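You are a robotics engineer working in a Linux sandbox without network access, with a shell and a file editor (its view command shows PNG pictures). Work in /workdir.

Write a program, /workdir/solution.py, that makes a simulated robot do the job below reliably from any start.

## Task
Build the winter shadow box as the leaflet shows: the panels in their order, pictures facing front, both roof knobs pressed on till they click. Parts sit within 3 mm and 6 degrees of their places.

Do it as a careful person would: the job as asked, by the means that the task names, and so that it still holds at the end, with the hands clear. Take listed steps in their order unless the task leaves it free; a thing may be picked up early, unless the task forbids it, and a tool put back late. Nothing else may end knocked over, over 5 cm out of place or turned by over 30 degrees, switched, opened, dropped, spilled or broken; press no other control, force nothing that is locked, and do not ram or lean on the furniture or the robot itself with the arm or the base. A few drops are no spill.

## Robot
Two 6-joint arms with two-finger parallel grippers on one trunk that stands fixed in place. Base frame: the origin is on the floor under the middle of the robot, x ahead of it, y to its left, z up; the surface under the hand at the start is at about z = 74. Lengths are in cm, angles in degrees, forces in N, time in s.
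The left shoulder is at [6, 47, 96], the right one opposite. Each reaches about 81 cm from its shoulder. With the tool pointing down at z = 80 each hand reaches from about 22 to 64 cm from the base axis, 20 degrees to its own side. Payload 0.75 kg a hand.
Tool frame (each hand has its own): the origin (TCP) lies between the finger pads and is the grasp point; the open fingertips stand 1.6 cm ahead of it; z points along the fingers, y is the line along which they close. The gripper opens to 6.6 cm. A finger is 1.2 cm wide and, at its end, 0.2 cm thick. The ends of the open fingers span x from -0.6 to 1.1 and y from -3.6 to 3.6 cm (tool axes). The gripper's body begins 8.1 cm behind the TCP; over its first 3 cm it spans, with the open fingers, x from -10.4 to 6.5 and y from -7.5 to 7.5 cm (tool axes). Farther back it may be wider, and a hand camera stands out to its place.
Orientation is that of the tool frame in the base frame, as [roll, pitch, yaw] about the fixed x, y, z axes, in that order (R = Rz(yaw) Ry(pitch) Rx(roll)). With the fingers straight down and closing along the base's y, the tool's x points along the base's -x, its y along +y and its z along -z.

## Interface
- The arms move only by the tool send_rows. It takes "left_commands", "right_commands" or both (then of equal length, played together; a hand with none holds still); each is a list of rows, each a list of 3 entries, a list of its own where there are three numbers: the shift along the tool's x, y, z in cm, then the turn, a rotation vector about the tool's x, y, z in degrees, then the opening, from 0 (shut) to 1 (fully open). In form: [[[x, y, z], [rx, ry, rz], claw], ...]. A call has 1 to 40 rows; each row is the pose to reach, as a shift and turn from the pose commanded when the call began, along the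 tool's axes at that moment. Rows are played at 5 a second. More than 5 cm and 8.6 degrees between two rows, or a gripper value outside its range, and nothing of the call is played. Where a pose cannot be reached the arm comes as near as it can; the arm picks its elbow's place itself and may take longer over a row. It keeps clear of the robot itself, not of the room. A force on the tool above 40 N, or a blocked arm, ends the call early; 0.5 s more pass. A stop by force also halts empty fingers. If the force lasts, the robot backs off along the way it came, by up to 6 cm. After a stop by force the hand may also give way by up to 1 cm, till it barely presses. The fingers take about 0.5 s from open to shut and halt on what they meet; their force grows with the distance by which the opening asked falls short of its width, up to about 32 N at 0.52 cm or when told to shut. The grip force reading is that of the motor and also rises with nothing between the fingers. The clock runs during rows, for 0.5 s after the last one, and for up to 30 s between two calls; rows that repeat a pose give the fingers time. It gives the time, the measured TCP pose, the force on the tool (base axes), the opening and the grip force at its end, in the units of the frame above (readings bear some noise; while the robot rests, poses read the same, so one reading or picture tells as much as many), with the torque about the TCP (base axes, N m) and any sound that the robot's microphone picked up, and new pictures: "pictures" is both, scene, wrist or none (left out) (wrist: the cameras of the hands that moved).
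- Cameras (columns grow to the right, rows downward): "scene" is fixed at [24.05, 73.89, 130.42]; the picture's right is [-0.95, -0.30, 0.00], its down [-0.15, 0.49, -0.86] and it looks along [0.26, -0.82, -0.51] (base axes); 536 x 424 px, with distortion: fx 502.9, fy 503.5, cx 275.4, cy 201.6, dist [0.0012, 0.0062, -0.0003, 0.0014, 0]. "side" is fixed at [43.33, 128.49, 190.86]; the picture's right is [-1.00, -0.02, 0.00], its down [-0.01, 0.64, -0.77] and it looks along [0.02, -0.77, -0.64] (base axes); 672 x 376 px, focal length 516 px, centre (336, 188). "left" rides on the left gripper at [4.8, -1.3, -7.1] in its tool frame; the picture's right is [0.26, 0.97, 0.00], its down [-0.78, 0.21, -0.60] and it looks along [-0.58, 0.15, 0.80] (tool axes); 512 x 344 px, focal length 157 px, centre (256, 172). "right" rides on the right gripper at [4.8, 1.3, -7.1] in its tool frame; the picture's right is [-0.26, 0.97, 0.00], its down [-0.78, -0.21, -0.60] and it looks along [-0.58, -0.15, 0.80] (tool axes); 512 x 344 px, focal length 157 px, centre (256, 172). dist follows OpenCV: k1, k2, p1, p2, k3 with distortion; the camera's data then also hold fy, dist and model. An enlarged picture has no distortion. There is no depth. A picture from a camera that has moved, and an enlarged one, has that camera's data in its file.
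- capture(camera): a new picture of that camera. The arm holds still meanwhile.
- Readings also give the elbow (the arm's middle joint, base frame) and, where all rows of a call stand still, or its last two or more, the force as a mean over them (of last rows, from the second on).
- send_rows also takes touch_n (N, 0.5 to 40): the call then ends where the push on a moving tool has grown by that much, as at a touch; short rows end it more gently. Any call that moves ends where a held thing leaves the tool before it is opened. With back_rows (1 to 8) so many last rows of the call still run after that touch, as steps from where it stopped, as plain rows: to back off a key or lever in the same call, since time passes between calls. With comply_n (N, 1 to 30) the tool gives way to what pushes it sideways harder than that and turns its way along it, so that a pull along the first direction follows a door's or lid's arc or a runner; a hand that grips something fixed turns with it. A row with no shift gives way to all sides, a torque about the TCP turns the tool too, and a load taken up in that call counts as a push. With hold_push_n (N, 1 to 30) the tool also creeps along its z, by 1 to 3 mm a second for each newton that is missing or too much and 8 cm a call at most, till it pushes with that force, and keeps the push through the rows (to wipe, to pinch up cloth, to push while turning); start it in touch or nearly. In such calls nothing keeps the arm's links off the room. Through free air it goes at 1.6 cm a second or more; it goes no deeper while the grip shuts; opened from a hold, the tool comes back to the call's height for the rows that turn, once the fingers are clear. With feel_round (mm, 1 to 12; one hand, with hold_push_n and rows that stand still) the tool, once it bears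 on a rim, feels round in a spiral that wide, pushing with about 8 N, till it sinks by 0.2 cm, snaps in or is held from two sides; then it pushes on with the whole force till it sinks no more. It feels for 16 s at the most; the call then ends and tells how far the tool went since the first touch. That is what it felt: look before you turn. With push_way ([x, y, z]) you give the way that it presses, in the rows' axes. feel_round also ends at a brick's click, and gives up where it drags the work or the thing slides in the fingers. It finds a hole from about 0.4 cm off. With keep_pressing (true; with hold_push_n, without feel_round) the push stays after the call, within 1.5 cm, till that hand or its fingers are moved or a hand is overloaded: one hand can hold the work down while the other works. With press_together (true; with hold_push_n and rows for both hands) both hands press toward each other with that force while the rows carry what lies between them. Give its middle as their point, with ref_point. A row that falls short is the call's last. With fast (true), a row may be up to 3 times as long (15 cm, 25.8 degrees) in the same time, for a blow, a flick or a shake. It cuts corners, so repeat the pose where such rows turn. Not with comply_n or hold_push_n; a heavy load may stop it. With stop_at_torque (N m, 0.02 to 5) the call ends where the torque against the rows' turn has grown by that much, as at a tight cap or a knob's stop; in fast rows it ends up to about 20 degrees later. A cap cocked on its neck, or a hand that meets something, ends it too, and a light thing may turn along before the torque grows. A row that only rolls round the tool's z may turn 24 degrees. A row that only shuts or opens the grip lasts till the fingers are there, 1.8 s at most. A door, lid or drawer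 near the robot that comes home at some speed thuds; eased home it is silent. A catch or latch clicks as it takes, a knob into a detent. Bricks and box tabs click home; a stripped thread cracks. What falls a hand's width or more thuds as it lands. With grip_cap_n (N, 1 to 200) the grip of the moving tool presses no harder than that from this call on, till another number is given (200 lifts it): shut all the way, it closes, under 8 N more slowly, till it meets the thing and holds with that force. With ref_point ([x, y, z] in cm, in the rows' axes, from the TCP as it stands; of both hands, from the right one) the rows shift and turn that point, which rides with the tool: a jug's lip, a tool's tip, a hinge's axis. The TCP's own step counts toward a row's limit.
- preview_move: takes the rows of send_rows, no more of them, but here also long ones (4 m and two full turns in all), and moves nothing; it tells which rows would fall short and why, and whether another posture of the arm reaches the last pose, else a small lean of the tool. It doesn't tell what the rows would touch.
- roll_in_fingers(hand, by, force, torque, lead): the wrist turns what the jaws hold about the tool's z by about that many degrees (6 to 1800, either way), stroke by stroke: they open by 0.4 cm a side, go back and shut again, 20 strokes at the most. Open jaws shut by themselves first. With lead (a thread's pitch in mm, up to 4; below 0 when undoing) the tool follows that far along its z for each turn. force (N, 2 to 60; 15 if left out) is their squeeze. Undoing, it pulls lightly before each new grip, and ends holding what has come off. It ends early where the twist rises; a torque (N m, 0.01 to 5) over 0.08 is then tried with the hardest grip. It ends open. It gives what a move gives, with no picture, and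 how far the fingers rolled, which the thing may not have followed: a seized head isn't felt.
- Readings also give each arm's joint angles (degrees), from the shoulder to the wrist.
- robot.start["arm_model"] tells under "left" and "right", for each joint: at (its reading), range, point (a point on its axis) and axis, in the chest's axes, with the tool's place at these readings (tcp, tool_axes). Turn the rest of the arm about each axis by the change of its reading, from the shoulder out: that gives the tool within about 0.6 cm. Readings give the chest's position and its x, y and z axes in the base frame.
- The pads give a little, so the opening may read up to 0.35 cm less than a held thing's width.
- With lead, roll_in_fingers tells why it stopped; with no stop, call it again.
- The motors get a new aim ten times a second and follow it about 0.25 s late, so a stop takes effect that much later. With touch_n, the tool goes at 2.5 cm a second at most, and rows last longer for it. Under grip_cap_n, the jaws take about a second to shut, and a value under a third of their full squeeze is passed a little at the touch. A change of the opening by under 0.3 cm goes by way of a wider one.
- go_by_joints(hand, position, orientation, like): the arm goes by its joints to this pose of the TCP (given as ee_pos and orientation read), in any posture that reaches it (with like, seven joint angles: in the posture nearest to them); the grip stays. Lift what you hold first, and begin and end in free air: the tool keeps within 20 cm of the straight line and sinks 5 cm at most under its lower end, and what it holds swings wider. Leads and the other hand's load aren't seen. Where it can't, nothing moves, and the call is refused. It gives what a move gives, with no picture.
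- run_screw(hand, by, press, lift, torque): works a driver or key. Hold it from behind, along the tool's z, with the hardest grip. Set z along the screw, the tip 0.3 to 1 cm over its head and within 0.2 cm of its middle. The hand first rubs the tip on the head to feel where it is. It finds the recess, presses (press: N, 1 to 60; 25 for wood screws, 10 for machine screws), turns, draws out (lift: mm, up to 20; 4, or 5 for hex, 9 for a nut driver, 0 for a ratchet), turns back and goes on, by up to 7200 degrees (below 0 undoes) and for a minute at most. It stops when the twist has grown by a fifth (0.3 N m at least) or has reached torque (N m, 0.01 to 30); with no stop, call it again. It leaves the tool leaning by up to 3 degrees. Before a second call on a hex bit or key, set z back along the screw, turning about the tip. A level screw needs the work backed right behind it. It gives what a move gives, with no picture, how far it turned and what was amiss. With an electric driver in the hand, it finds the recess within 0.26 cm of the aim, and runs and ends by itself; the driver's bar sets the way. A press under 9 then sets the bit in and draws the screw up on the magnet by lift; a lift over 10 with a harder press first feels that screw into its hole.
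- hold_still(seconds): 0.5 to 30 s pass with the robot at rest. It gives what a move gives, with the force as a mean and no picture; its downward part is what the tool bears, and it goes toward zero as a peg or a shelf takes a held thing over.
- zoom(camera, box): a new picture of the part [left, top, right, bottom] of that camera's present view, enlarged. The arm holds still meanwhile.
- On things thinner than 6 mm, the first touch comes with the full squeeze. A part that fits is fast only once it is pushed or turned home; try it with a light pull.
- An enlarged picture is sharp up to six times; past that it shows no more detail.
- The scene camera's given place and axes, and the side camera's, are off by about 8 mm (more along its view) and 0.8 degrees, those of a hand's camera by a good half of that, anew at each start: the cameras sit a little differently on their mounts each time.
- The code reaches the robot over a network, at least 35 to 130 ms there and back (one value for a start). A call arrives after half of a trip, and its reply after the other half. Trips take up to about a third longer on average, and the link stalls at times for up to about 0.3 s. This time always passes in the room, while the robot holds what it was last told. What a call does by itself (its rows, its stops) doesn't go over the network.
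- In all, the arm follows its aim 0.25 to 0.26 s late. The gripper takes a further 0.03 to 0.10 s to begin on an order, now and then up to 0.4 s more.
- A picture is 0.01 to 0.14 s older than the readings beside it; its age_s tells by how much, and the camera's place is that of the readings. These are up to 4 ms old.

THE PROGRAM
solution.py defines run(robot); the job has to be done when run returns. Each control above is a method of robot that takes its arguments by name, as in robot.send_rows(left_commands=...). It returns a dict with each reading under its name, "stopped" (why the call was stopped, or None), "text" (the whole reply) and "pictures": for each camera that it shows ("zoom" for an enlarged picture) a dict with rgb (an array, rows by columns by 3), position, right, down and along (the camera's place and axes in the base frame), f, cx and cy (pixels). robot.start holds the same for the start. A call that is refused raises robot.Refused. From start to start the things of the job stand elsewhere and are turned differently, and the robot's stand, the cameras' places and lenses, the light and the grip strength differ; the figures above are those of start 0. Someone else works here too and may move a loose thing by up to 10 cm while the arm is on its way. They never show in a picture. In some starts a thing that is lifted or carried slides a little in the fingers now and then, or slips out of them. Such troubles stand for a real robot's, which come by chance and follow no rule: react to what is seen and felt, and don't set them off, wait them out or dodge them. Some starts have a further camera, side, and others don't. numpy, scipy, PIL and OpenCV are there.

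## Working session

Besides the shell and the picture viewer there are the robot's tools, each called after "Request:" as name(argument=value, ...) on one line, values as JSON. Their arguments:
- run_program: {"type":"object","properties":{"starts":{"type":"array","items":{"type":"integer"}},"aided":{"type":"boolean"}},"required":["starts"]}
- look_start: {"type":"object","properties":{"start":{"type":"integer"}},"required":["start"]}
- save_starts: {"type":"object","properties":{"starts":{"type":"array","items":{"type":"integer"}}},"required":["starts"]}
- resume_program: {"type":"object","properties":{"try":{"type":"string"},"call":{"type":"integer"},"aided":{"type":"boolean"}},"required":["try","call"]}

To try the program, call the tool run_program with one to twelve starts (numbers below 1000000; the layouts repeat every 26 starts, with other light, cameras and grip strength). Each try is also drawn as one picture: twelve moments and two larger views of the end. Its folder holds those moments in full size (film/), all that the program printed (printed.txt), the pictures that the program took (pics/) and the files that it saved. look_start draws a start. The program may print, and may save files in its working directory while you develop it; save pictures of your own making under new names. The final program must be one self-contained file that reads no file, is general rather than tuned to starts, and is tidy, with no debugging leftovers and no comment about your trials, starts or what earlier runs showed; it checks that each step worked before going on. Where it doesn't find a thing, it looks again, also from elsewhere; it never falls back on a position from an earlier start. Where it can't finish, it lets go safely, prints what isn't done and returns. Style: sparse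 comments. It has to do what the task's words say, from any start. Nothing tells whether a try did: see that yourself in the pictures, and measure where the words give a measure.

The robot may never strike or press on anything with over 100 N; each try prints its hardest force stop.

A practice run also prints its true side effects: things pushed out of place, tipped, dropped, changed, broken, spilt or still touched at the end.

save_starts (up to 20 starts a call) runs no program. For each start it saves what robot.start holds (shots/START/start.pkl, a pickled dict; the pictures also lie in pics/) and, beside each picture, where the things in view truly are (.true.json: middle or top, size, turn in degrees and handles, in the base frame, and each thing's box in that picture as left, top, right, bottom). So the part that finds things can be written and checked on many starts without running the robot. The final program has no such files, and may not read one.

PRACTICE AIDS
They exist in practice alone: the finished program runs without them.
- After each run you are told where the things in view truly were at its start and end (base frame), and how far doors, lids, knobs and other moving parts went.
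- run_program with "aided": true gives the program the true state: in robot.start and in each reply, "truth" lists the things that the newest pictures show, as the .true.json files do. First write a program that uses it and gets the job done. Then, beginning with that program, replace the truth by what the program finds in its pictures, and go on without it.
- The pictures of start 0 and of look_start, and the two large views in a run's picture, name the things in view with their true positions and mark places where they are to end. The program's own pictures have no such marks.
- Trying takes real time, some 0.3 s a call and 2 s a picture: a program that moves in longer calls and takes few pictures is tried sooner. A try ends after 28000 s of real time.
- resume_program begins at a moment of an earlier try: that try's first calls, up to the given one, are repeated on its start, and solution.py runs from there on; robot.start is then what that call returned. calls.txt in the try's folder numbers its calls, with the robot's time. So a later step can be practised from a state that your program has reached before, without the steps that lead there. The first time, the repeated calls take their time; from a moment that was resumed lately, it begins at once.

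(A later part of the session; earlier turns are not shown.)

View /tmp/p.png

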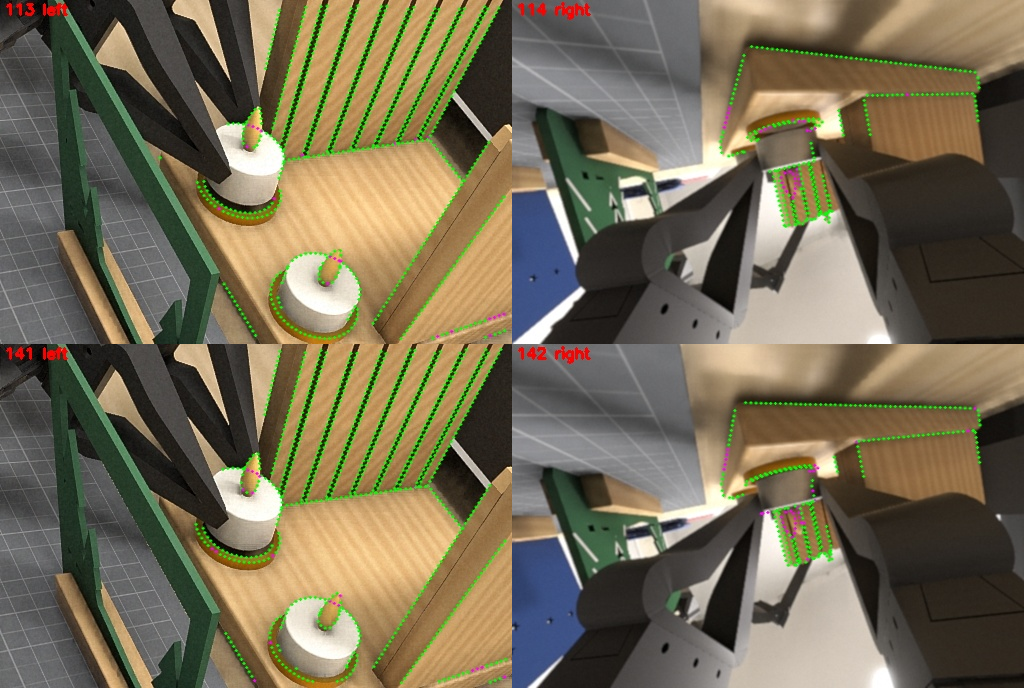

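```bash
cd /workdir && wc -l src/*.py && cat final.py && cat build.sh
```

```text
    72 src/a_base.py
   221 src/b_shapes.py
   347 src/c_see.py
   225 src/d_arm.py
   195 src/e_bench.py
   144 src/e_fall.py
   176 src/e_find.py
   724 src/f_job.py
    66 src/rec.py
    21 src/x_drop.py
    40 src/x_exp2.py
    33 src/x_exp3.py
    15 src/x_exp4.py
    13 src/x_exp5.py
    27 src/x_explore.py
    65 src/x_fall.py
    11 src/x_survey.py
    18 src/x_truth.py
  2413 total
# builds the stripped solution.py
import ast
src=''.join(open('src/%s.py'%n).read() for n in ['a_base','b_shapes','c_see','d_arm','e_bench','e_find','e_fall','f_job'])
src=open('src/head.txt').read()+src
lines=src.split('\n'); drop=set()
for n in ast.walk(ast.parse(src)):
    if isinstance(n,ast.Expr) and isinstance(n.value,ast.Call) and getattr(n.value.func,'id','') in('note','checkpoint'):
        drop|=set(range(n.lineno-1,n.end_lineno))
out='\n'.join(l for i,l in enumerate(lines) if i not in drop)
assert 'truly(' not in out and 'note(' not in out
compile(out,'s','exec'); open('solution.py','w').write(out); print(len(out.split('\n')),'lines', max(map(len,out.split('\n'))))
cd /workdir; cat src/a_base.py src/b_shapes.py src/c_see.py src/d_arm.py src/e_bench.py src/e_find.py src/e_fall.py "$@" src/rec.py > solution.py; python3 -m py_compile solution.py
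```

```bash
cd /workdir && cat src/f_job.py
```

```text
# ---------------------------------------------------------------- grips

class Grip:
    """One way to hold a thing: the tool's pose in the thing's axes as the jaws meet it, and once they are snug."""

    def __init__(self, cost, point, heading, tilt, gap, askew=0, axes=np.eye(3)):
        self.cost, self.gap, self.askew, self.kind = cost, gap, askew, self
        self.snug = tips_at(point, axes @ rot(Z, heading + 180) @ rot(Y, tilt) @ DOWN)
        pivot = pose(point - 0.6 * rot(Z, heading)[:, 0])
        self.tool = pivot @ pose(R=rot(Z, askew)) @ inv(pivot) @ self.snug


def panel_grips():
    """By the top bar; a panel beyond that reach is taken by its corner, with the jaws askew."""
    grips = []
    for heading, side in ((0, -1), (180, 1)):
        grips += [Grip(abs(tilt - 35) / 20 + abs(x - 1.5) / 3, (side * x, 0, 9.05), heading, tilt, 3)
                  for tilt in range(20, 71, 5) for x in (0, 1.5, 3, 4.2)]
        grips += [Grip(2 + abs(tilt - 55) / 20 + (askew / 15) ** 2, (side * 5.3, 0, 8.1), heading, tilt, 3.4, askew)
                  for tilt in range(45, 71, 5) for askew in range(-48, 49, 4)]
    return grips


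def loose_grips(panel):
    """For a fallen panel: by its faces anywhere along its rim, or, through its window, by the edges of a bar."""
    grips, middle = [], panel.shape.middle
    for x, z in [(x, z) for x in (-5.6, -3, 0, 3, 5.6) for z in (0.8, 3, 5, 7, 9.2) if abs(x) > 5 or abs(z - 5) > 4]:
        for heading, tilt in itertools.product((0, 180), range(-180, 180, 15)):
            grip = Grip(abs(x) / 3 + (9.2 - z) / 2, (x, 0, z), heading, tilt, 2.2)
            if grip.tool[:3, 2] @ unit(middle - (x, 0, z)) > 0.4:
                grips.append(grip)
    bars = [(x, 0.6 if "arch" in panel.name else 9.4, 0) for x in (-3, 0, 3)] + [(x, 7 - 4 * ("arch" in panel.name), 90) for x in (-5.8, 5.8)]
    for (x, z, turn), face, heading, tilt in itertools.product(bars * ("sky" not in panel.name), (1, -1), (0, 180), range(-48, 49, 8)):
        depth = 0.5 * abs(math.sin(math.radians(tilt))) + 0.35
        grips.append(Grip(6 + abs(tilt) / 15 + abs(x) / 3, (x, face * depth, z), heading + turn, tilt, 2.6, axes=rot(X, -90 * face)))
    return grips


def round_grips(height, gap):
    """From any side. The fingertips may stay short of the middle at the end of the arm's reach, and pass it on a thing that lies."""
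    ways = [(t, 0) for t in (0, 8, -8, 16, -16, 25, -25, 35, -35, 45, -45, -52, -58)] + [(t, 0.1 * gap) for t in (45, -52, -58)]
    ways += [(side * t, -0.08 * gap) for t in range(70, 131, 15) for side in (1, -1)]
    grips = []
    for (tilt, short), heading, tight in itertools.product(ways, range(0, 360, 10), (0, 1.4)):
        point = rot(Z, heading) @ (-short * np.sign(tilt), 0, height + 0.5 * abs(math.sin(math.radians(tilt))))
        grips.append(Grip(abs(tilt) / 10 + 0.5 * (tilt < 0) + 10 * (abs(short) + tight), point, heading, tilt, gap - tight))
        grips[-1].kind = tilt
    return grips


def roof_grips():
    return [Grip(abs(tilt - 10) / 15 + cost, (0, 0, 0.9 + 0.6 * abs(math.sin(math.radians(tilt)))), heading, tilt, gap)
            for heading, gap, cost in ((0, 4.2, 0), (180, 4.2, 0), (90, 6.6, 2.5), (270, 6.6, 2.5)) for tilt in range(-55, 56, 5)]


def tamp_grips(height, headings):
    return [Grip(abs(tilt) / 10, (0, 0, height), heading, tilt, 0) for heading in headings for tilt in range(-32, 33, 8)]


def frame_grips():
    return [Grip(abs(tilt - 15) / 30 + abs(y + 2.6) / 2, (x, y, 8), heading, tilt, 4.6)
            for x in (-6.8, 6.8) for y in (-6.2, -4.4, -2.6, -0.8, 1) for heading in (90, 270) for tilt in range(-45, 46, 15)]


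def strain(q):
    """How awkward a posture is; a stretched arm feels its own friction as a large force."""
    bend, roll, pitch = np.degrees(q[2:5])
    spare = np.degrees(np.minimum(q - LIMITS[0], LIMITS[1] - q)).min()
    return (np.maximum([(52 - bend) / 12, (35 - pitch) / 12, (abs(roll) - 60) / 30, (6 - spare) / 1.5], 0) ** 2).sum()


def backed(T, cm):
    """A tool pose drawn back and up."""
    return shifted(T, cm * unit(Z - T[:3, 2]))


def turns(point, count):
    return [pose(point, rot(Z, 360 * i / count)) for i in range(count)]


def box_round(middle, half):
    return np.add(middle, np.multiply(half, [(x, y, z) for x in (-1, 1) for y in (-1, 1) for z in (-1, 1)]))


# ---------------------------------------------------------------- taking and putting

class Hands(Seeker):

    def __init__(self, robot):
        super().__init__(robot)
        self.rests = {}

    def fits(self, arm, T, gap, pts, margin, lift=5):
        """Whether the hand can come down to a pose, and leave it again."""
        shape = gripper_shape(gap, arm.side)
        return (all(arm.joints(P, spare=1) is not None for P in (T, backed(T, lift))) and self.room(shape, T, pts[:0]) > 0.5
                and all(self.room(shape, backed(T, cm), pts, False) > margin for cm in (0, lift / 3, lift)))

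    def choose(self, thing, grips, use):
        """The best arm and grip; use(arm, grip) tells the added cost of working with them, or None."""
        W, options, costs = thing.world(), [], {}
        own = apply(W, thing.shape.skin[:0 if thing.fallen and thing in self.panels else None])
        for arm in self.arms:
            pts = self.obstacles(arm, [self.other(arm), thing])
            for grip in grips:
                q = arm.joints(W @ grip.tool, spare=1)
                if q is not None and not (thing.fallen and arm.joints(shifted(W @ grip.tool, 11 * Z), q, 4) is None):
                    options.append((grip.cost + strain(q), arm, grip, pts))
        best, least, margin = None, np.inf, 0.25 if thing.fallen else 0.5
        for cost, arm, grip, pts in sorted(options, key=lambda o: o[0]):
            if cost >= least:
                break
            if (arm, grip.kind) not in costs:
                costs[arm, grip.kind] = use(arm, grip)
            more, T = costs[arm, grip.kind], W @ grip.tool
            if more is not None and cost + more < least and self.fits(arm, T, grip.gap, pts, margin) and self.fits(arm, T, grip.gap, own, 0.2):
                best, least = (arm, grip), cost + more
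        note("choose", thing.name, best and (best[0].name, round(least, 1), best[1].tool[:3, 3], best[1].tool[:3, 2], best[1].askew, np.degrees(best[0].joints(W @ best[1].tool)).round()))
        return best

    def landing(self, arm, thing, tool, gap, parent, places):
        """Of the places, the easiest at which to set down a thing held so: (cost, place)."""
        pts, options = self.obstacles(arm, [self.other(arm), thing]), []
        for place in places:
            qs = [arm.joints(parent.world() @ shifted(place, (0, 0, up)) @ tool, spare=5) for up in (0, 5)]
            if all(q is not None for q in qs):
                options.append((max(map(strain, qs)) + 0.3 * abs(qs[0][5]), place))
        for margin, penalty in ((1.0, 0), (0.3, 2)):
            for cost, place in sorted(options, key=lambda o: o[0]):
                T = parent.world() @ place @ tool
                high = pts[pts[:, 2] > apply(T, TIPS)[2]]
                if self.fits(arm, T, gap, high, margin) and self.fits(arm, shifted(T, (0, 0, 3)), gap, high, margin):
                    return cost + penalty, place
        return None, None

    def reach(self, thing, arm, grip):
        """Bring the fingers to a grip on a thing, looking at it on the way."""
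        if thing.parent is not self.other(arm):
            self.aside(self.other(arm))
        arm.grip, was = grip.gap / 6.6, thing.world()
        self.travel(arm, backed(was @ grip.tool, 8 if thing is self.frame else 5.5))
        self.sight(arm, thing)
        if not self.fits(arm, thing.world() @ grip.tool, grip.gap, self.obstacles(arm, [thing]), 0 if thing.fallen else 0.2):
            raise Trouble("the %s cannot be gripped as planned" % thing.name)
        if apart(was, thing.world())[0] > 1.5:
            arm.glide(backed(thing.world() @ grip.tool, 5.5))
        arm.glide(backed(thing.world() @ grip.tool, 2.4), pace=1)
        self.sight(arm, thing)
        goal = thing.world() @ grip.tool
        arm.glide(backed(goal, 1), pace=0.8)
        for _ in range(4):
            arm.glide(goal, pace=0.25, ease=0.4)
            off = np.linalg.norm(apply(arm.T, TIPS) - apply(goal, TIPS))
            if off < 0.17:
                break
        note("reach", thing.name, apply(arm.T, TIPS) - apply(goal, TIPS))
        if off > 0.6:
            raise Trouble("the fingers do not get round the %s" % thing.name)

    def take(self, thing, arm, grip):
        """Shut the fingers on a thing; tells how it stood."""
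        self.reach(thing, arm, grip)
        if thing in self.panels and thing.parent is self.table:
            arm.go_on(arm.pose_at(arm.goal) @ pose(0.7 * Z))
        stood = thing.world()
        held = inv(grip.snug) @ grip.tool @ inv(arm.T) @ stood
        held[1, 3] = inv(grip.snug)[1, 3]
        arm.fingers(0)
        note("gap", arm.gap, arm.force, arm.reply[arm.name + "_gripper_force"])
        if arm.gap < 0.06:
            arm.fingers(grip.gap)
            if thing.fallen and thing.parent is self.table:
                self.fall(thing, stood)
            raise Trouble("the fingers have missed the %s" % thing.name)
        self.rests[thing] = [] if thing.parent in self.arms else [(thing.parent, thing.T)]
        self.belief.put(thing, held, spread(0.3, 4) if thing.fallen else spread(0.15, 1.5), arm)
        arm.held, arm.heard = thing, ""
        return stood

    def rise(self, arm, spare):
        """Lift what an arm holds straight up until it is that far above all that is round it."""
        thing, start, pts = arm.held, arm.T, self.obstacles(arm, self.arms)
        own = apply(thing.world(), thing.shape.skin)
        near = spatial.cKDTree(own[:, :2]).query(pts[:, :2])[0] < 0.7
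        up = max(pts[near, 2].max(initial=0), self.ground(own).max() + 1) + spare - own[:, 2].min()
        for extra in np.arange(0, 6, 0.7):
            if arm.T[2, 3] > start[2, 3] + up - 0.4 and not (thing in self.panels and 0.3 < arm.gap < 0.7 and extra < 4):
                return
            arm.glide(shifted(start, (0, 0, up + extra)), pace=0.4, learn=False)
            note("rise", round(up, 1), arm.T[:3, 3] - start[:3, 3], arm.force, arm.gap)
            arm.feel()
        raise Trouble("the %s does not come up" % thing.name)

    def fetch(self, thing, grips, use):
        """Have a thing in a hand, clear of where it stood; gives the arm, or None if no grip will do."""
        for arm in self.arms:
            if arm.held is thing:
                return arm
        for wanted in (self.board, thing):
            if wanted in self.sought:
                self.find(wanted)
        choice = self.choose(thing, grips, use)
        if not choice:
            return None
        arm, grip = choice
        up = self.take(thing, arm, grip)[:3, 2]
        if thing in self.panels:
            self.jolt(0.4 if grip.askew else 0.1)
        if grip.askew:
            # Held askew it binds in its slot, and a stretched arm that is held back would drag the board.
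            arm.go_on(shifted(arm.pose_at(arm.goal), 8 * (Z - up)))
            self.press(arm, 2.2, 18, 1)
        self.rise(arm, 3 if grip.askew else 1.6)
        if grip.askew or thing.fallen:
            self.slide(arm, 0.5 + abs(grip.askew) / 22)
            self.look(arm, corners_of(thing), 2)
            self.slide(arm, 1.5)
            note("snug", arm.gap, twist(grip.snug @ thing.T) * np.r_[1, 1, 1, 57, 57, 57])
        return arm

    def hand_over(self, giver, grips, use):
        """Pass a thing to the other hand, which takes it by one of the grips; gives that arm."""
        thing, taker, tool, gap = giver.held, self.other(giver), inv(giver.held.T), min(6.6, round(giver.gap) + 2.5)
        hand = np.concatenate([apply(backed(tool, cm), gripper_shape(gap, giver.side).skin[::2]) for cm in (0, 3, 6)])
        grips = [g for g in grips if all(self.room(gripper_shape(g.gap, taker.side), backed(g.tool, cm), hand, False) > 0.7 for cm in (0, 3, 6))]
        grips = [(g, g.cost + cost) for g, cost in ((g, use(taker, g.snug)) for g in grips if not g.askew) if cost is not None]
        middle, pts, options = pose(-thing.shape.middle), self.obstacles(None, [thing]), []
        leans = [(X, 0)] + list(itertools.product((X, Y), (35, -35, 70, -70, 100, -100)[:6 if thing.fallen else 2]))
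        for x, y, (axis, lean) in itertools.product((31, 38), (0, 10, -10), leans):
            for W in turns((x, y, 99), 24):
                W = W @ pose(R=rot(axis, lean)) @ middle
                qs = [giver.joints(T, spare=4) for T in (W @ tool, backed(W @ tool, 4))]
                for grip, cost in grips if all(q is not None for q in qs) and strain(qs[0]) < 3 else ():
                    q = taker.joints(W @ grip.tool, spare=6)
                    if q is not None:
                        options.append((cost + strain(q) + strain(qs[0]) + abs(lean) / 35, W, grip))
        for cost, W, grip in sorted(options, key=lambda o: o[0]):
            if (min(self.room(giver.shape, W @ tool, pts), self.room(thing.shape, W, pts)) > 2.5
                    and self.fits(taker, W @ grip.tool, grip.gap, np.concatenate([pts, apply(W, hand)]), 0.7, 6)):
                note("hand over", round(cost, 1), W[:3, 3], W[:3, 2], round(yaw_of(W)), grip.tool[:3, 3], grip.tool[:3, 2])
                self.aside(taker)
                self.travel(giver, W @ tool)
                if thing.fallen:
                    self.sight(giver, thing)
                self.take(thing, taker, grip)
                self.let_go(giver, gap)
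                taker.feel()
                self.aside(giver)
                return taker
        raise Trouble("the %s cannot be passed to the other hand" % thing.name)

    def let_go(self, arm, gap):
        arm.relax()
        arm.fingers(gap)
        arm.held = None
        self.withdraw(arm)

    def withdraw(self, arm):
        ways = [backed(arm.T, cm) for cm in (2, 4, 6)]
        arm.glide(*itertools.takewhile(lambda T: arm.joints(T, arm.q) is not None, ways), pace=1, learn=False)

    def set_down(self, arm, place):
        """Put what an arm holds on the table."""
        thing = arm.held
        self.travel(arm, self.table.T @ shifted(place, (0, 0, 4)) @ inv(thing.T))
        self.slide(arm)
        self.look(arm, corners_of(thing), 2)
        goal = self.table.T @ place @ inv(thing.T)
        arm.glide(shifted(goal, (0, 0, 1)), pace=1)
        arm.go_on(shifted(goal, (0, 0, -0.3)))
        arm.feel()
        self.lay(thing, *thing.world()[:2, 3], yaw_of(thing.world()), 0.5, 3)
        self.let_go(arm, min(6.6, arm.gap + 2))

    def free_spot(self, arm, thing, keep_off):
        pts, size = np.concatenate([self.obstacles(None, [thing]), keep_off])[:, :2], np.ptp(thing.shape.skin[:, 0])
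        spots = [np.array([x, y * arm.side]) for x in (31, 28, 34) if x + size / 2 < 39 or x == 28 for y in (24, 28, 32, 20, 36, 40, 44)]
< truncated lines 280-438 >
...       swept = np.concatenate([apply(T, self.frame.shape.skin[::7]) for T in way])
        end = apply(way[-1], self.frame.shape.skin)
        gaps = [np.linalg.norm(pts[:, :2] - light.world()[:2, 3], axis=1).min() for pts in (swept, end)]
        if light.parent is not self.table or gaps[0] < 4.5 or gaps[1] < 7:
            self.park(light, round_grips(0.75, 6.2), swept)

    def carry_frame(self):
        """Take the frame as far along its way as one grip allows."""
        frame, way, reach = self.frame, self.frame_way(), {}
        pts = self.obstacles(None, [frame])

        def use(arm, grip):
            q, worst, count = arm.joints(frame.world() @ grip.tool), 0, 0
            for T in way:
                q = arm.joints(shifted(T, (0, 0, 2.5)) @ grip.tool, q, 8)
                if q is None or strain(q) > 5 or self.room(gripper_shape(2, arm.side), shifted(T, (0, 0, 1)) @ grip.tool, pts) < 0.8:
                    break
                worst, count = max(worst, strain(q)), count + 1
            while count and not self.fits(arm, way[count - 1] @ grip.tool, grip.gap, pts, 0.5, 8):
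                count -= 1
            reach[arm, grip] = count
            return worst + 20 * (1 - count / len(way)) + 4 * (count < len(way)) if count else None

        choice = self.choose(frame, frame_grips(), use)
        if not choice:
            raise Trouble("the frame cannot be reached")
        arm, way, start = choice[0], way[:reach[choice]], frame.world()
        note("carry", len(way), way[-1][:2, 3].round(), round(yaw_of(way[-1])))
        self.take(frame, *choice)
        tool, trim = inv(frame.T), arm.trim
        low, high = ([pose((*T[:2, 3], z), rot(Z, yaw_of(T))) @ tool for T in [start] + way] for z in (start[2, 3] + 0.2, self.table.T[2, 3] + 2.2))
        # At full stretch the frame is too heavy to lift, so it slides until it is near enough.
        far = len(list(itertools.takewhile(lambda q: q[2] < math.radians(56), arm.line(low, 99, arm.q))))
        parts = [low[i:min(i + 4, far + 1)] for i in range(1, far + 1, 4)] + [high[far:far + 1]] * 3 + [high[i:i + 4] for i in range(far + 1, len(high), 4)]
        try:
            for part in filter(None, parts):
                for _ in range(2):
                    if not arm.glide(*part, pace=1):
                        break
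                    part = part[-1:]
                arm.feel()
                note(" carried", twist(inv(part[-1] @ frame.T) @ frame.world()) * np.r_[1, 1, 1, 57, 57, 57], arm.force, arm.gap)
                if np.linalg.norm((arm.T - part[-1])[:2, 3]) > 2 or apart(arm.T, part[-1])[1] > 6:
                    break
        finally:
            T = frame.world()
            self.jolt(0.3)
            self.lay(frame, *T[:2, 3], yaw_of(T), 0.8, 3)
            arm.glide(frame.world() @ tool, pace=0.5, learn=False)
            arm.trim = trim
            arm.glide(frame.world() @ tool, learn=False)
            self.let_go(arm, 4.6)
        self.sight(arm, frame)
        note("frame", truly(self, frame))

    def place_frame(self):
        """Bring the frame to where both arms can work on it, with its front to the robot."""
        for _ in range(7):
            x, y, yaw = np.subtract((*self.frame.T[:2, 3], yaw_of(self.frame.T)), self.work_place())
            if -2 < x < 1 and abs(y) < 2.5 and abs(wrap(yaw)) < 6 and self.on_mat(corners_of(self.frame)).max() < -0.1:
                return
            self.carry_frame()
        raise Trouble("the frame does not get to the work place")

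    def over(self, thing, grips, places, gap, up, angles):
        """Fetch a thing and hold it above the best of its places; gives the arm and that place."""
        def use(arm, grip):
            return self.landing(arm, thing, grip.snug, min(gap, grip.gap), self.frame, places)[0]

        for parked in (False, True):
            arm = self.fetch(thing, grips, use)
            place = arm and self.landing(arm, thing, inv(thing.T), round(min(gap, arm.gap + 1.2), 1), self.frame, places)[1]
            if place is not None:
                break
            if parked:
                raise Trouble("the %s cannot be brought to its place" % thing.name)
            self.park(thing, grips, corners_of(self.frame))
        self.rests[thing].append((self.frame, place))
        self.travel(arm, self.holding(arm, shifted(place, (0, 0, up))))
        self.watch(arm, place[:3, 3] + (0, 0, 1), angles)
        return arm, place

    def leave(self, arm, place, sigma, gap, pts):
        """Let go of a thing at its place and look at it."""
        thing = arm.held
        self.let_go(arm, gap)
        self.belief.put(thing, place, sigma, self.frame)
        thing.fallen = False
        self.check(arm, thing, pts)
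        note("placed", thing.name, twist(inv(place) @ thing.T) * np.r_[1, 1, 1, 57, 57, 57], truly(self, thing), truly(self, self.frame))

    def sits(self, thing, point, cm, deg, holder=None):
        """Whether a thing was last seen upright at a point of the frame."""
        T = inv(self.frame.world()) @ thing.world()
        return (thing.parent is (holder or self.frame) and thing not in self.sought and (np.abs(T[:3, 3] - point) < cm).all()
                and T[2, 2] > math.cos(math.radians(deg)))

    def seat_light(self, light, ring):
        point, scene = (*ring, FLOOR), box_round((*ring, 3.5), (6, 5, 3))
        if not self.sits(light, point, 0.2, 5):
            arm, place = self.over(light, round_grips(0.75, 6.2), turns(point, 24), 4.9, 3.5, ((35, 35), (25, 35), (35, 50), (20, 50)))
            light.buried = 0.5  # its foot is easily taken for the ring's rim
            self.sink(arm, place, RING_TOP - FLOOR, np.zeros((1, 3)), 0.05, scene, 3)
            self.leave(arm, place, spread(0.2, (3, 3, 0)), 4.9, scene)
        if not self.sits(light, point, 0.2, 5):
            raise Trouble("the tea light does not sit in its ring")

    def enter(self, arm, y):
        """Start a held panel in a groove. One corner enters first and leans on its wall, which brings the other inside."""
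        panel, side = arm.held, -np.sign(arm.held.T[2, 0])
        feet, scene = np.array([(side * 6.4, 0, 0), (-side * 6.4, 0, 0), (0, 0, 10)]), box_round((0, y, 16.5), (7.7, 3, 8.5))

        def corner(x, depth, tilt):
            return pose((side * x, y, WALL_TOP - depth), rot(Y, side * tilt)) @ pose((-side * 6.4, 0, 0))

        self.travel(arm, self.holding(arm, corner(6.2, -4, 5)))
        self.watch(arm, (0, y, 16), ((40, 30), (40, 42), (-40, 30), (-40, 42), (25, 35), (-25, 35), (25, 50)))
        self.belief.loosen(panel, spread(0.1, 1))
        for _ in range(8):
            self.check(arm, panel, scene)
            miss = self.miss(panel, pose((0, y, WALL_TOP)), feet)[:2]
            note("feet", miss.ravel(), apply(inv(panel.T), TIPS), truly(self, panel))
            if miss[:, 2].max() < -1.0 and np.abs(miss[:, :2]).max() < 0.5:
                return
            if self.align(arm, corner(6.2, -0.55, 5), feet, [(0.12, 0.12, 0.2)] * 2 + [(0.3, 0.3, 0.3)]):
                arm.go_on(self.holding(arm, corner(6.2, 0.7, 5)), pace=0.3)
                miss = self.miss(panel, corner(6.2, 0.7, 5), feet)
                note("enter", miss.ravel(), arm.force)
                if miss[0, 2] < 0.5:
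                    drift = np.clip(miss[:2].mean(0), -0.25, 0.25) * (1, 0.7, 0)
                    way = corner(6.64, 0.72, 5), corner(6.58, 1.6, 4), corner(6.4, 2.4, 1.5)
                    arm.go_on(*(self.holding(arm, shifted(place, -drift)) for place in way), pace=0.3)
                    note("enter", self.miss(panel, way[-1], feet).ravel(), arm.force)
                arm.feel()
        raise Trouble("the %s does not enter its groove" % panel.name)

    def insert(self, panel, y):
        frame, pts = self.frame, self.obstacles(None, [panel])
        scene = box_round((0, y, 9), (7.7, 5, 4.5))

        def at(height):
            return pose((0, y, height))

        def lowest(arm, tool):
            """How low the hand can take the panel."""
            shape, poses = gripper_shape(1.1, arm.side), ((h, frame.world() @ at(h) @ tool) for h in np.arange(FLOOR + 0.2, 9, 0.3))
            return next((h for h, T in poses if arm.joints(T, spare=2) is not None and self.room(shape, T, pts) > 0.4), None)

        def use(arm, tool):
            if abs(tool[1, 1]) < 0.7 or tool[2, 0] < 0.1:
                return None
            lean = pose(R=rot(Y, -5 * np.sign(tool[0, 2])))
            places = at(FLOOR + 5), at(WALL_TOP) @ lean, at(WALL_TOP + 4.5) @ lean
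            qs = [arm.joints(frame.world() @ place @ tool, spare=3) for place in places]
            h = None if any(q is None for q in qs) else lowest(arm, tool)
            return h and (h - FLOOR) / 2 + max(map(strain, qs))

        if panel.parent is not frame:
            arm = self.fetch(panel, loose_grips(panel) if panel.fallen else panel_grips(), lambda arm, grip: min(7, use(arm, grip.snug) or 7))
            if not arm:
                raise Trouble("the %s cannot be reached" % panel.name)
            note("use", use(arm, inv(panel.T)))
            if (use(arm, inv(panel.T)) or 7) >= 7:
                arm = self.hand_over(arm, panel_grips(), use)
            self.rests[panel].append((frame, at(FLOOR)))
            self.enter(arm, y)
            pts = self.obstacles(None, [panel])
            h = lowest(arm, inv(panel.T))
            if h:
                arm.go_on(*(self.holding(arm, at(z)) for z in (max(h, WALL_TOP - 3.2), h)), pace=0.7)
                note("down", h, self.miss(panel, at(h), np.zeros((1, 3))).ravel(), arm.force)
                self.check(arm, panel, scene)
                note("down", self.miss(panel, at(h), np.zeros((1, 3))).ravel(), truly(self, panel))
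                if not self.sits(panel, (0, y, h), (1.5, 0.5, 1.5), 5, arm):
                    raise Trouble("the %s does not slide down its groove" % panel.name)
            self.leave(arm, at(FLOOR), spread((0.05, 0.02, 0.9), (0.1, 0.3, 0.1)), 1.1, scene)
        if not self.sits(panel, (0, y, FLOOR), 0.3, 3):
            self.tamp(panel, tamp_grips(PANEL_TOP + 0.6, (90, 270)), panel.T[2, 3] - FLOOR + 1, 9, scene)
        if not self.sits(panel, (0, y, FLOOR), 0.3, 3):
            raise Trouble("the %s is not down in its groove" % panel.name)

    def lay_roof(self):
        roof, point = self.roof, (0, PEGS[0][1], WALL_TOP)
        scene, keys = box_round(point, (8, 7, 4)), np.array([(x, 0, 0) for x, _ in PEGS])
        if not self.sits(roof, point, 0.25, 2):
            arm, place = self.over(roof, roof_grips(), turns(point, 2), 6.6, 4.5, ((35, 40), (-35, 40), (20, 50), (-20, 50)))
            self.sink(arm, place, PEG_TOP - WALL_TOP, keys, 0.08, scene, 3)
            self.leave(arm, place, spread((0.1, 0.1, 0.4), (2, 2, 0.5)), min(6.6, arm.gap + 2), scene)
        if not self.sits(roof, point, 0.25, 2):
            raise Trouble("the roof does not lie on the walls")

    def press_knob(self, knob, peg):
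        point, scene = (*peg, WALL_TOP + ROOF_THICK), box_round((*peg, 12.5), (5, 5, 3))
        clicked = False
        if not self.sits(knob, point, (0.4, 0.4, 1.1), 25):
            arm, place = self.over(knob, round_grips(0.6, 4.2), turns(point, 24), 3.5, 4, ((35, 25), (-35, 25), (20, 35), (-20, 35)))
            self.sink(arm, place, PEG_TOP - point[2], np.zeros((1, 3)), 0.04, scene, 9)
            self.press(arm, 1.5, 12)
            self.leave(arm, place, spread((0.1, 0.1, 0.3), (2, 2, 0)), 3.5, scene)
            clicked = arm.clicked()
        if not clicked:
            # A click between two moves is not heard; then a firm press and the knob's height must tell.
            self.tamp(knob, tamp_grips(KNOB_TOP + 0.6, range(0, 360, 30)), 2.5, 12, scene)
        if not self.sits(knob, point, 0.4 if clicked else 0.3, 10):
            raise Trouble("the knob has not clicked on")

    # ------------------------------------------------------------ when a step fails

    def trace(self, arm, thing):
        """See whether a thing that has left the fingers is where it came from or where it was to go."""
        lost = thing.world()
        self.let_go(arm, 3)
        for parent, T in self.rests[thing]:
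            if np.linalg.norm((parent.world() @ T - lost)[:2, 3]) < 2.5:
                self.belief.put(thing, T, spread(0.15, 2), parent)
                if self.look(arm, corners_of(thing), 2).get(thing, 0) > 0.55:
                    return
        self.fall(thing, lost)

    def free_hands(self):
        for arm in self.arms:
            if arm.held and arm.gap < 0.06:
                self.trace(arm, arm.held)
            elif arm.held:
                self.rise(arm, 2)
            elif self.room(arm.shape, arm.T, self.obstacles(arm)) < 2:
                self.withdraw(arm)

    def recover(self):
        self.free_hands()
        if self.frame in self.sought:
            self.find(self.frame)
        for thing in [n for n in self.sought if n.fallen]:
            self.seek(thing)

    def persist(self, step, *args):
        for attempt in range(5):
            try:
                if attempt:
                    self.recover()
                return step(*args)
            except Trouble as trouble:
                note("TROUBLE", trouble)
                if attempt == 4:
                    raise

    def steps(self):
        yield "finding the parts", self.survey
        for light in self.lights:
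            yield "room for the frame", self.clear_way, light
        yield "the frame's place", self.place_frame
        for i, (light, ring) in enumerate(zip(self.lights, RINGS)):
            yield "tea light %d" % (i + 1), self.seat_light, light, ring
            yield "the frame's place", self.place_frame
        for panel, y in zip(self.panels, GROOVES):
            yield panel.name, self.insert, panel, y
        yield "roof", self.lay_roof
        for i, (knob, peg) in enumerate(zip(self.knobs, PEGS)):
            yield "knob %d" % (i + 1), self.press_knob, knob, peg

    def finish(self):
        """Put down whatever is still held and take the hands away."""
        with contextlib.suppress(Trouble, self.robot.Refused):
            self.free_hands()
        for arm in self.arms:
            with contextlib.suppress(Trouble, self.robot.Refused):
                if arm.held:
                    self.park(arm.held, [], np.zeros((1, 3)))
            with contextlib.suppress(Trouble, self.robot.Refused):
                if arm.held:
                    self.let_go(arm, 6.6)
                self.aside(arm)


def run(robot):
    job = Job(robot)
    steps = list(job.steps())
    try:
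        while steps:
            checkpoint(job)
            job.persist(*steps[0][1:])
            steps.pop(0)
        print("The shadow box is built.")
    except (Trouble, robot.Refused) as trouble:
        print("Stopped: %s. Not done: %s." % (trouble, ", ".join(dict.fromkeys(step[0] for step in steps))))
    finally:
        job.finish()
```

```bash
cd /workdir && sed -n 275,445p src/f_job.py
```

```text
        self.let_go(arm, min(6.6, arm.gap + 2))

    def free_spot(self, arm, thing, keep_off):
        pts, size = np.concatenate([self.obstacles(None, [thing]), keep_off])[:, :2], np.ptp(thing.shape.skin[:, 0])
        spots = [np.array([x, y * arm.side]) for x in (31, 28, 34) if x + size / 2 < 39 or x == 28 for y in (24, 28, 32, 20, 36, 40, 44)]
        return turns((*max(spots, key=lambda p: min(7 + size / 2, np.linalg.norm(pts - p, axis=1).min())), 0), 24)

    def park(self, thing, grips, keep_off):
        """Move a thing to a free spot within easy reach; one that has fallen over is left to tip onto its foot."""
        def landing(arm, tool, gap, ups=(0,)):
            spots = self.free_spot(arm, thing, keep_off)
            for lean, up in itertools.product(range(0, 1 + 84 * thing.fallen, 12), ups):
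                tipped = pose(R=rot(np.cross(Z, tool[:3, 2]), lean))
                tipped[2, 3] = up - apply(tipped, thing.shape.skin)[:, 2].min()
                cost, place = self.landing(arm, thing, tool, gap, self.table, [T @ tipped for T in spots])
                if place is not None:
                    return cost + lean / 10, place
            return None, None

        arm = self.fetch(thing, grips, lambda arm, grip: landing(arm, grip.snug, grip.gap)[0])
        place = arm and landing(arm, inv(thing.T), round(min(6.6, arm.gap + 2), 1), (0, 0.4, 0.8))[1]
        if place is None:
            raise Trouble("the %s cannot be reached" % thing.name)
        fallen = thing.fallen
        self.set_down(arm, place)
        thing.fallen = fallen
        self.sight(arm, thing)

    def press(self, arm, cm, newtons, way=-1):
        """Go straight down or up by at most cm, or to a click, with up to that force where it does not give."""
        line, start, push = arm.pose_at(arm.goal), arm.T[2, 3], 0
        aim = line.copy()
        while push <= newtons and way * (arm.T[2, 3] - start) < cm and not arm.clicked():
            height = arm.T[2, 3]
            aim[2, 3] = way * max(way * aim[2, 3], way * height + 0.35)
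            stopped, drift = arm.bear(aim, -way * push), (arm.T - line)[:2, 3]
            note("press", push, arm.T[:3, 3] - line[:3, 3], arm.force, arm.gap, arm.heard)
            if stopped or np.linalg.norm(drift) > 0.8 or -way * arm.force[2] > 10 + newtons:
                break
            aim[:2, 3] = line[:2, 3] + np.clip((aim - line)[:2, 3] - 0.6 * drift, -0.3, 0.3)
            push += max(1, newtons / 6) * (way * (arm.T[2, 3] - height) < 0.12)
        arm.relax()
        arm.feel()

    # ------------------------------------------------------------ working at the frame

    def watch(self, arm, at, angles):
        """Bring the other hand's camera to where it sees a point of the frame."""
        watcher, at = self.other(arm), apply(self.frame.world(), at)
        pts, shape = self.obstacles(watcher), gripper_shape(6.6, watcher.side)
        for (turn, rise), far in ((a, f) for a in angles + ((0, 35), (0, 55)) for f in (25, 29, 34)):
            way = rot(Z, -watcher.side * turn) @ rot(X, watcher.side * rise) @ (watcher.side * Y)
            T = self.viewpoint(at, at + far * way)
            q = watcher.joints(T, spare=3)
            if q is not None and q[2] > 0.7 and self.room(shape, T, pts) > 2.6:
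                watcher.grip = 1.0
                note("watch", turn, rise, far)
                if apart(watcher.T, T)[0] > 2:
                    self.travel(watcher, T)
                return
        raise Trouble("no place to watch from")

    def check(self, arm, thing, pts):
        """Look at a thing at the frame with the other hand's camera and with the arm's own."""
        things = [n for n in self.things if n is thing or self.frame in n.chain()]
        for doubt in (0.1, 0.6, 1.8):
            self.belief.loosen(self.frame, spread((doubt, doubt, 0), (0, 0, 3 * doubt)))
            if arm.held:
                self.slide(arm, 0.9 + doubt)
            elif doubt > 0.1:
                self.belief.loosen(thing, spread(doubt / 2, 3 * doubt))
            other = self.look(self.other(arm), apply(self.frame.world(), pts), 1 + doubt, things)
            covered = arm.held and thing not in self.missed
            own = self.look(arm, apply(self.frame.world(), pts), 1 + doubt, things)
            if self.frame in other and (thing in other or covered or doubt > 1 and thing in own):
                return
        if self.frame not in other:
            self.sought.append(self.frame)
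        elif not arm.held:
            self.fall(thing, thing.world())
        raise Trouble("the %s is not to be seen at the frame" % thing.name)

    def miss(self, thing, place, keys):
        return apply(inv(self.frame.world()) @ thing.world(), keys) - apply(place, keys)

    def holding(self, arm, place):
        """The tool pose that has the held thing at a place in the frame's axes."""
        return self.frame.world() @ place @ inv(arm.held.T)

    def align(self, arm, place, keys, within):
        """Hold a thing at a place, its key points within that much; tells whether it was seen from near enough to go on."""
        before = self.miss(arm.held, place, keys)
        near = (np.abs(before) < (0.8, 0.8, 1.2)).all()
        if before[:, 2].min() < -0.2:
            arm.glide(shifted(arm.T, (0, 0, 1 - before[:, 2].min())), pace=0.5, learn=False)
        for move in range(5 if near else 1):
            arm.sneak(self.holding(arm, place))
            arm.feel()
            if (np.abs(self.miss(arm.held, place, keys)) < np.multiply(within, 1 + move / 4)).all():
                break
        note("align", move, before.ravel(), '->', self.miss(arm.held, place, keys).ravel())
        return near

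    def sink(self, arm, place, meet, keys, within, pts, newtons):
        """Lower a held thing until it is in the ring or on the pegs that it meets at a height above its place."""
        arm.heard = ""
        for _ in range(10):
            self.check(arm, arm.held, pts)
            miss = self.miss(arm.held, place, keys)
            note("sink", miss.ravel(), truly(self, arm.held), truly(self, self.frame))
            if miss[:, 2].max() < 0.65 * meet and np.abs(miss[:, :2]).max() < 0.3:
                return
            if self.align(arm, shifted(place, (0, 0, meet + 0.35)), keys, (within, within, 0.15)):
                self.press(arm, meet + 0.8, newtons)
                note("sunk", self.miss(arm.held, place, keys).ravel(), arm.force)
                if arm.clicked():
                    return
        raise Trouble("the %s does not go down into its place" % arm.held.name)

    def tamp(self, thing, grips, cm, newtons, pts):
        """Press a thing at the frame down with shut fingers, and look at it."""
        choice = self.choose(thing, grips, lambda arm, grip: 0)
        if not choice:
            raise Trouble("the %s cannot be pressed down" % thing.name)
        self.reach(thing, *choice)
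        arm = choice[0]
        arm.heard = ""
        self.press(arm, cm, newtons)
        self.withdraw(arm)
        self.belief.loosen(thing, spread((0.05, 0.02, 0.7), 1))
        self.watch(arm, pts.mean(0), ((35, 30), (-35, 30), (20, 45), (-20, 45)))
        self.check(arm, thing, pts)


# ---------------------------------------------------------------- the job

class Job(Hands):

    def work_place(self):
        edge = apply(self.board.world(), (0, -15, 0))[0]
        return min(31.0, edge - 10.5), 0.0, -90.0

    def frame_way(self):
        """Poses along which the frame can be carried to the work place."""
        x, y, yaw = start = (*self.frame.T[:2, 3], yaw_of(self.frame.T))
        gx, gy, goal = self.work_place()
        pts, turn, ways = self.obstacles(None, [self.frame] + self.lights), wrap(goal - yaw), []
        options = [[], [(gx, y, yaw)]]
        for tx in (gx, 30.5, 32):
            options += [[(tx, gy, yaw), (tx, gy, yaw + turn)]] + [[(tx, y, yaw), (tx, ty, yaw), (tx, ty, yaw + turn)] for ty in (y, gy)]
        for vias in options:
            corners = np.array([start] + vias + [(gx, gy, yaw + turn)])
            way = np.concatenate([np.linspace(a, b, math.ceil(np.abs((b - a) / (2, 2, 8)).max()) + 1)[1:] for a, b in zip(corners, corners[1:])])
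            way = [self.table.T @ pose((x, y, 0), rot(Z, yaw)) for x, y, yaw in way]
            rooms = [min(2.0, self.room(self.frame.shape, shifted(T, (0, 0, 1)), pts, False)) for T in way]
            ways.append((min(rooms[2:] or rooms) + np.mean(rooms) - 0.01 * len(way), way))
        note("frame way", [round(w[0], 2) for w in ways])
        return max(ways, key=lambda w: w[0])[1]

    def clear_way(self, light):
        if not light.known:
            return
        way = self.frame_way()
        swept = np.concatenate([apply(T, self.frame.shape.skin[::7]) for T in way])
        end = apply(way[-1], self.frame.shape.skin)
        gaps = [np.linalg.norm(pts[:, :2] - light.world()[:2, 3], axis=1).min() for pts in (swept, end)]
        if light.parent is not self.table or gaps[0] < 4.5 or gaps[1] < 7:
            self.park(light, round_grips(0.75, 6.2), swept)

    def carry_frame(self):
        """Take the frame as far along its way as one grip allows."""
```

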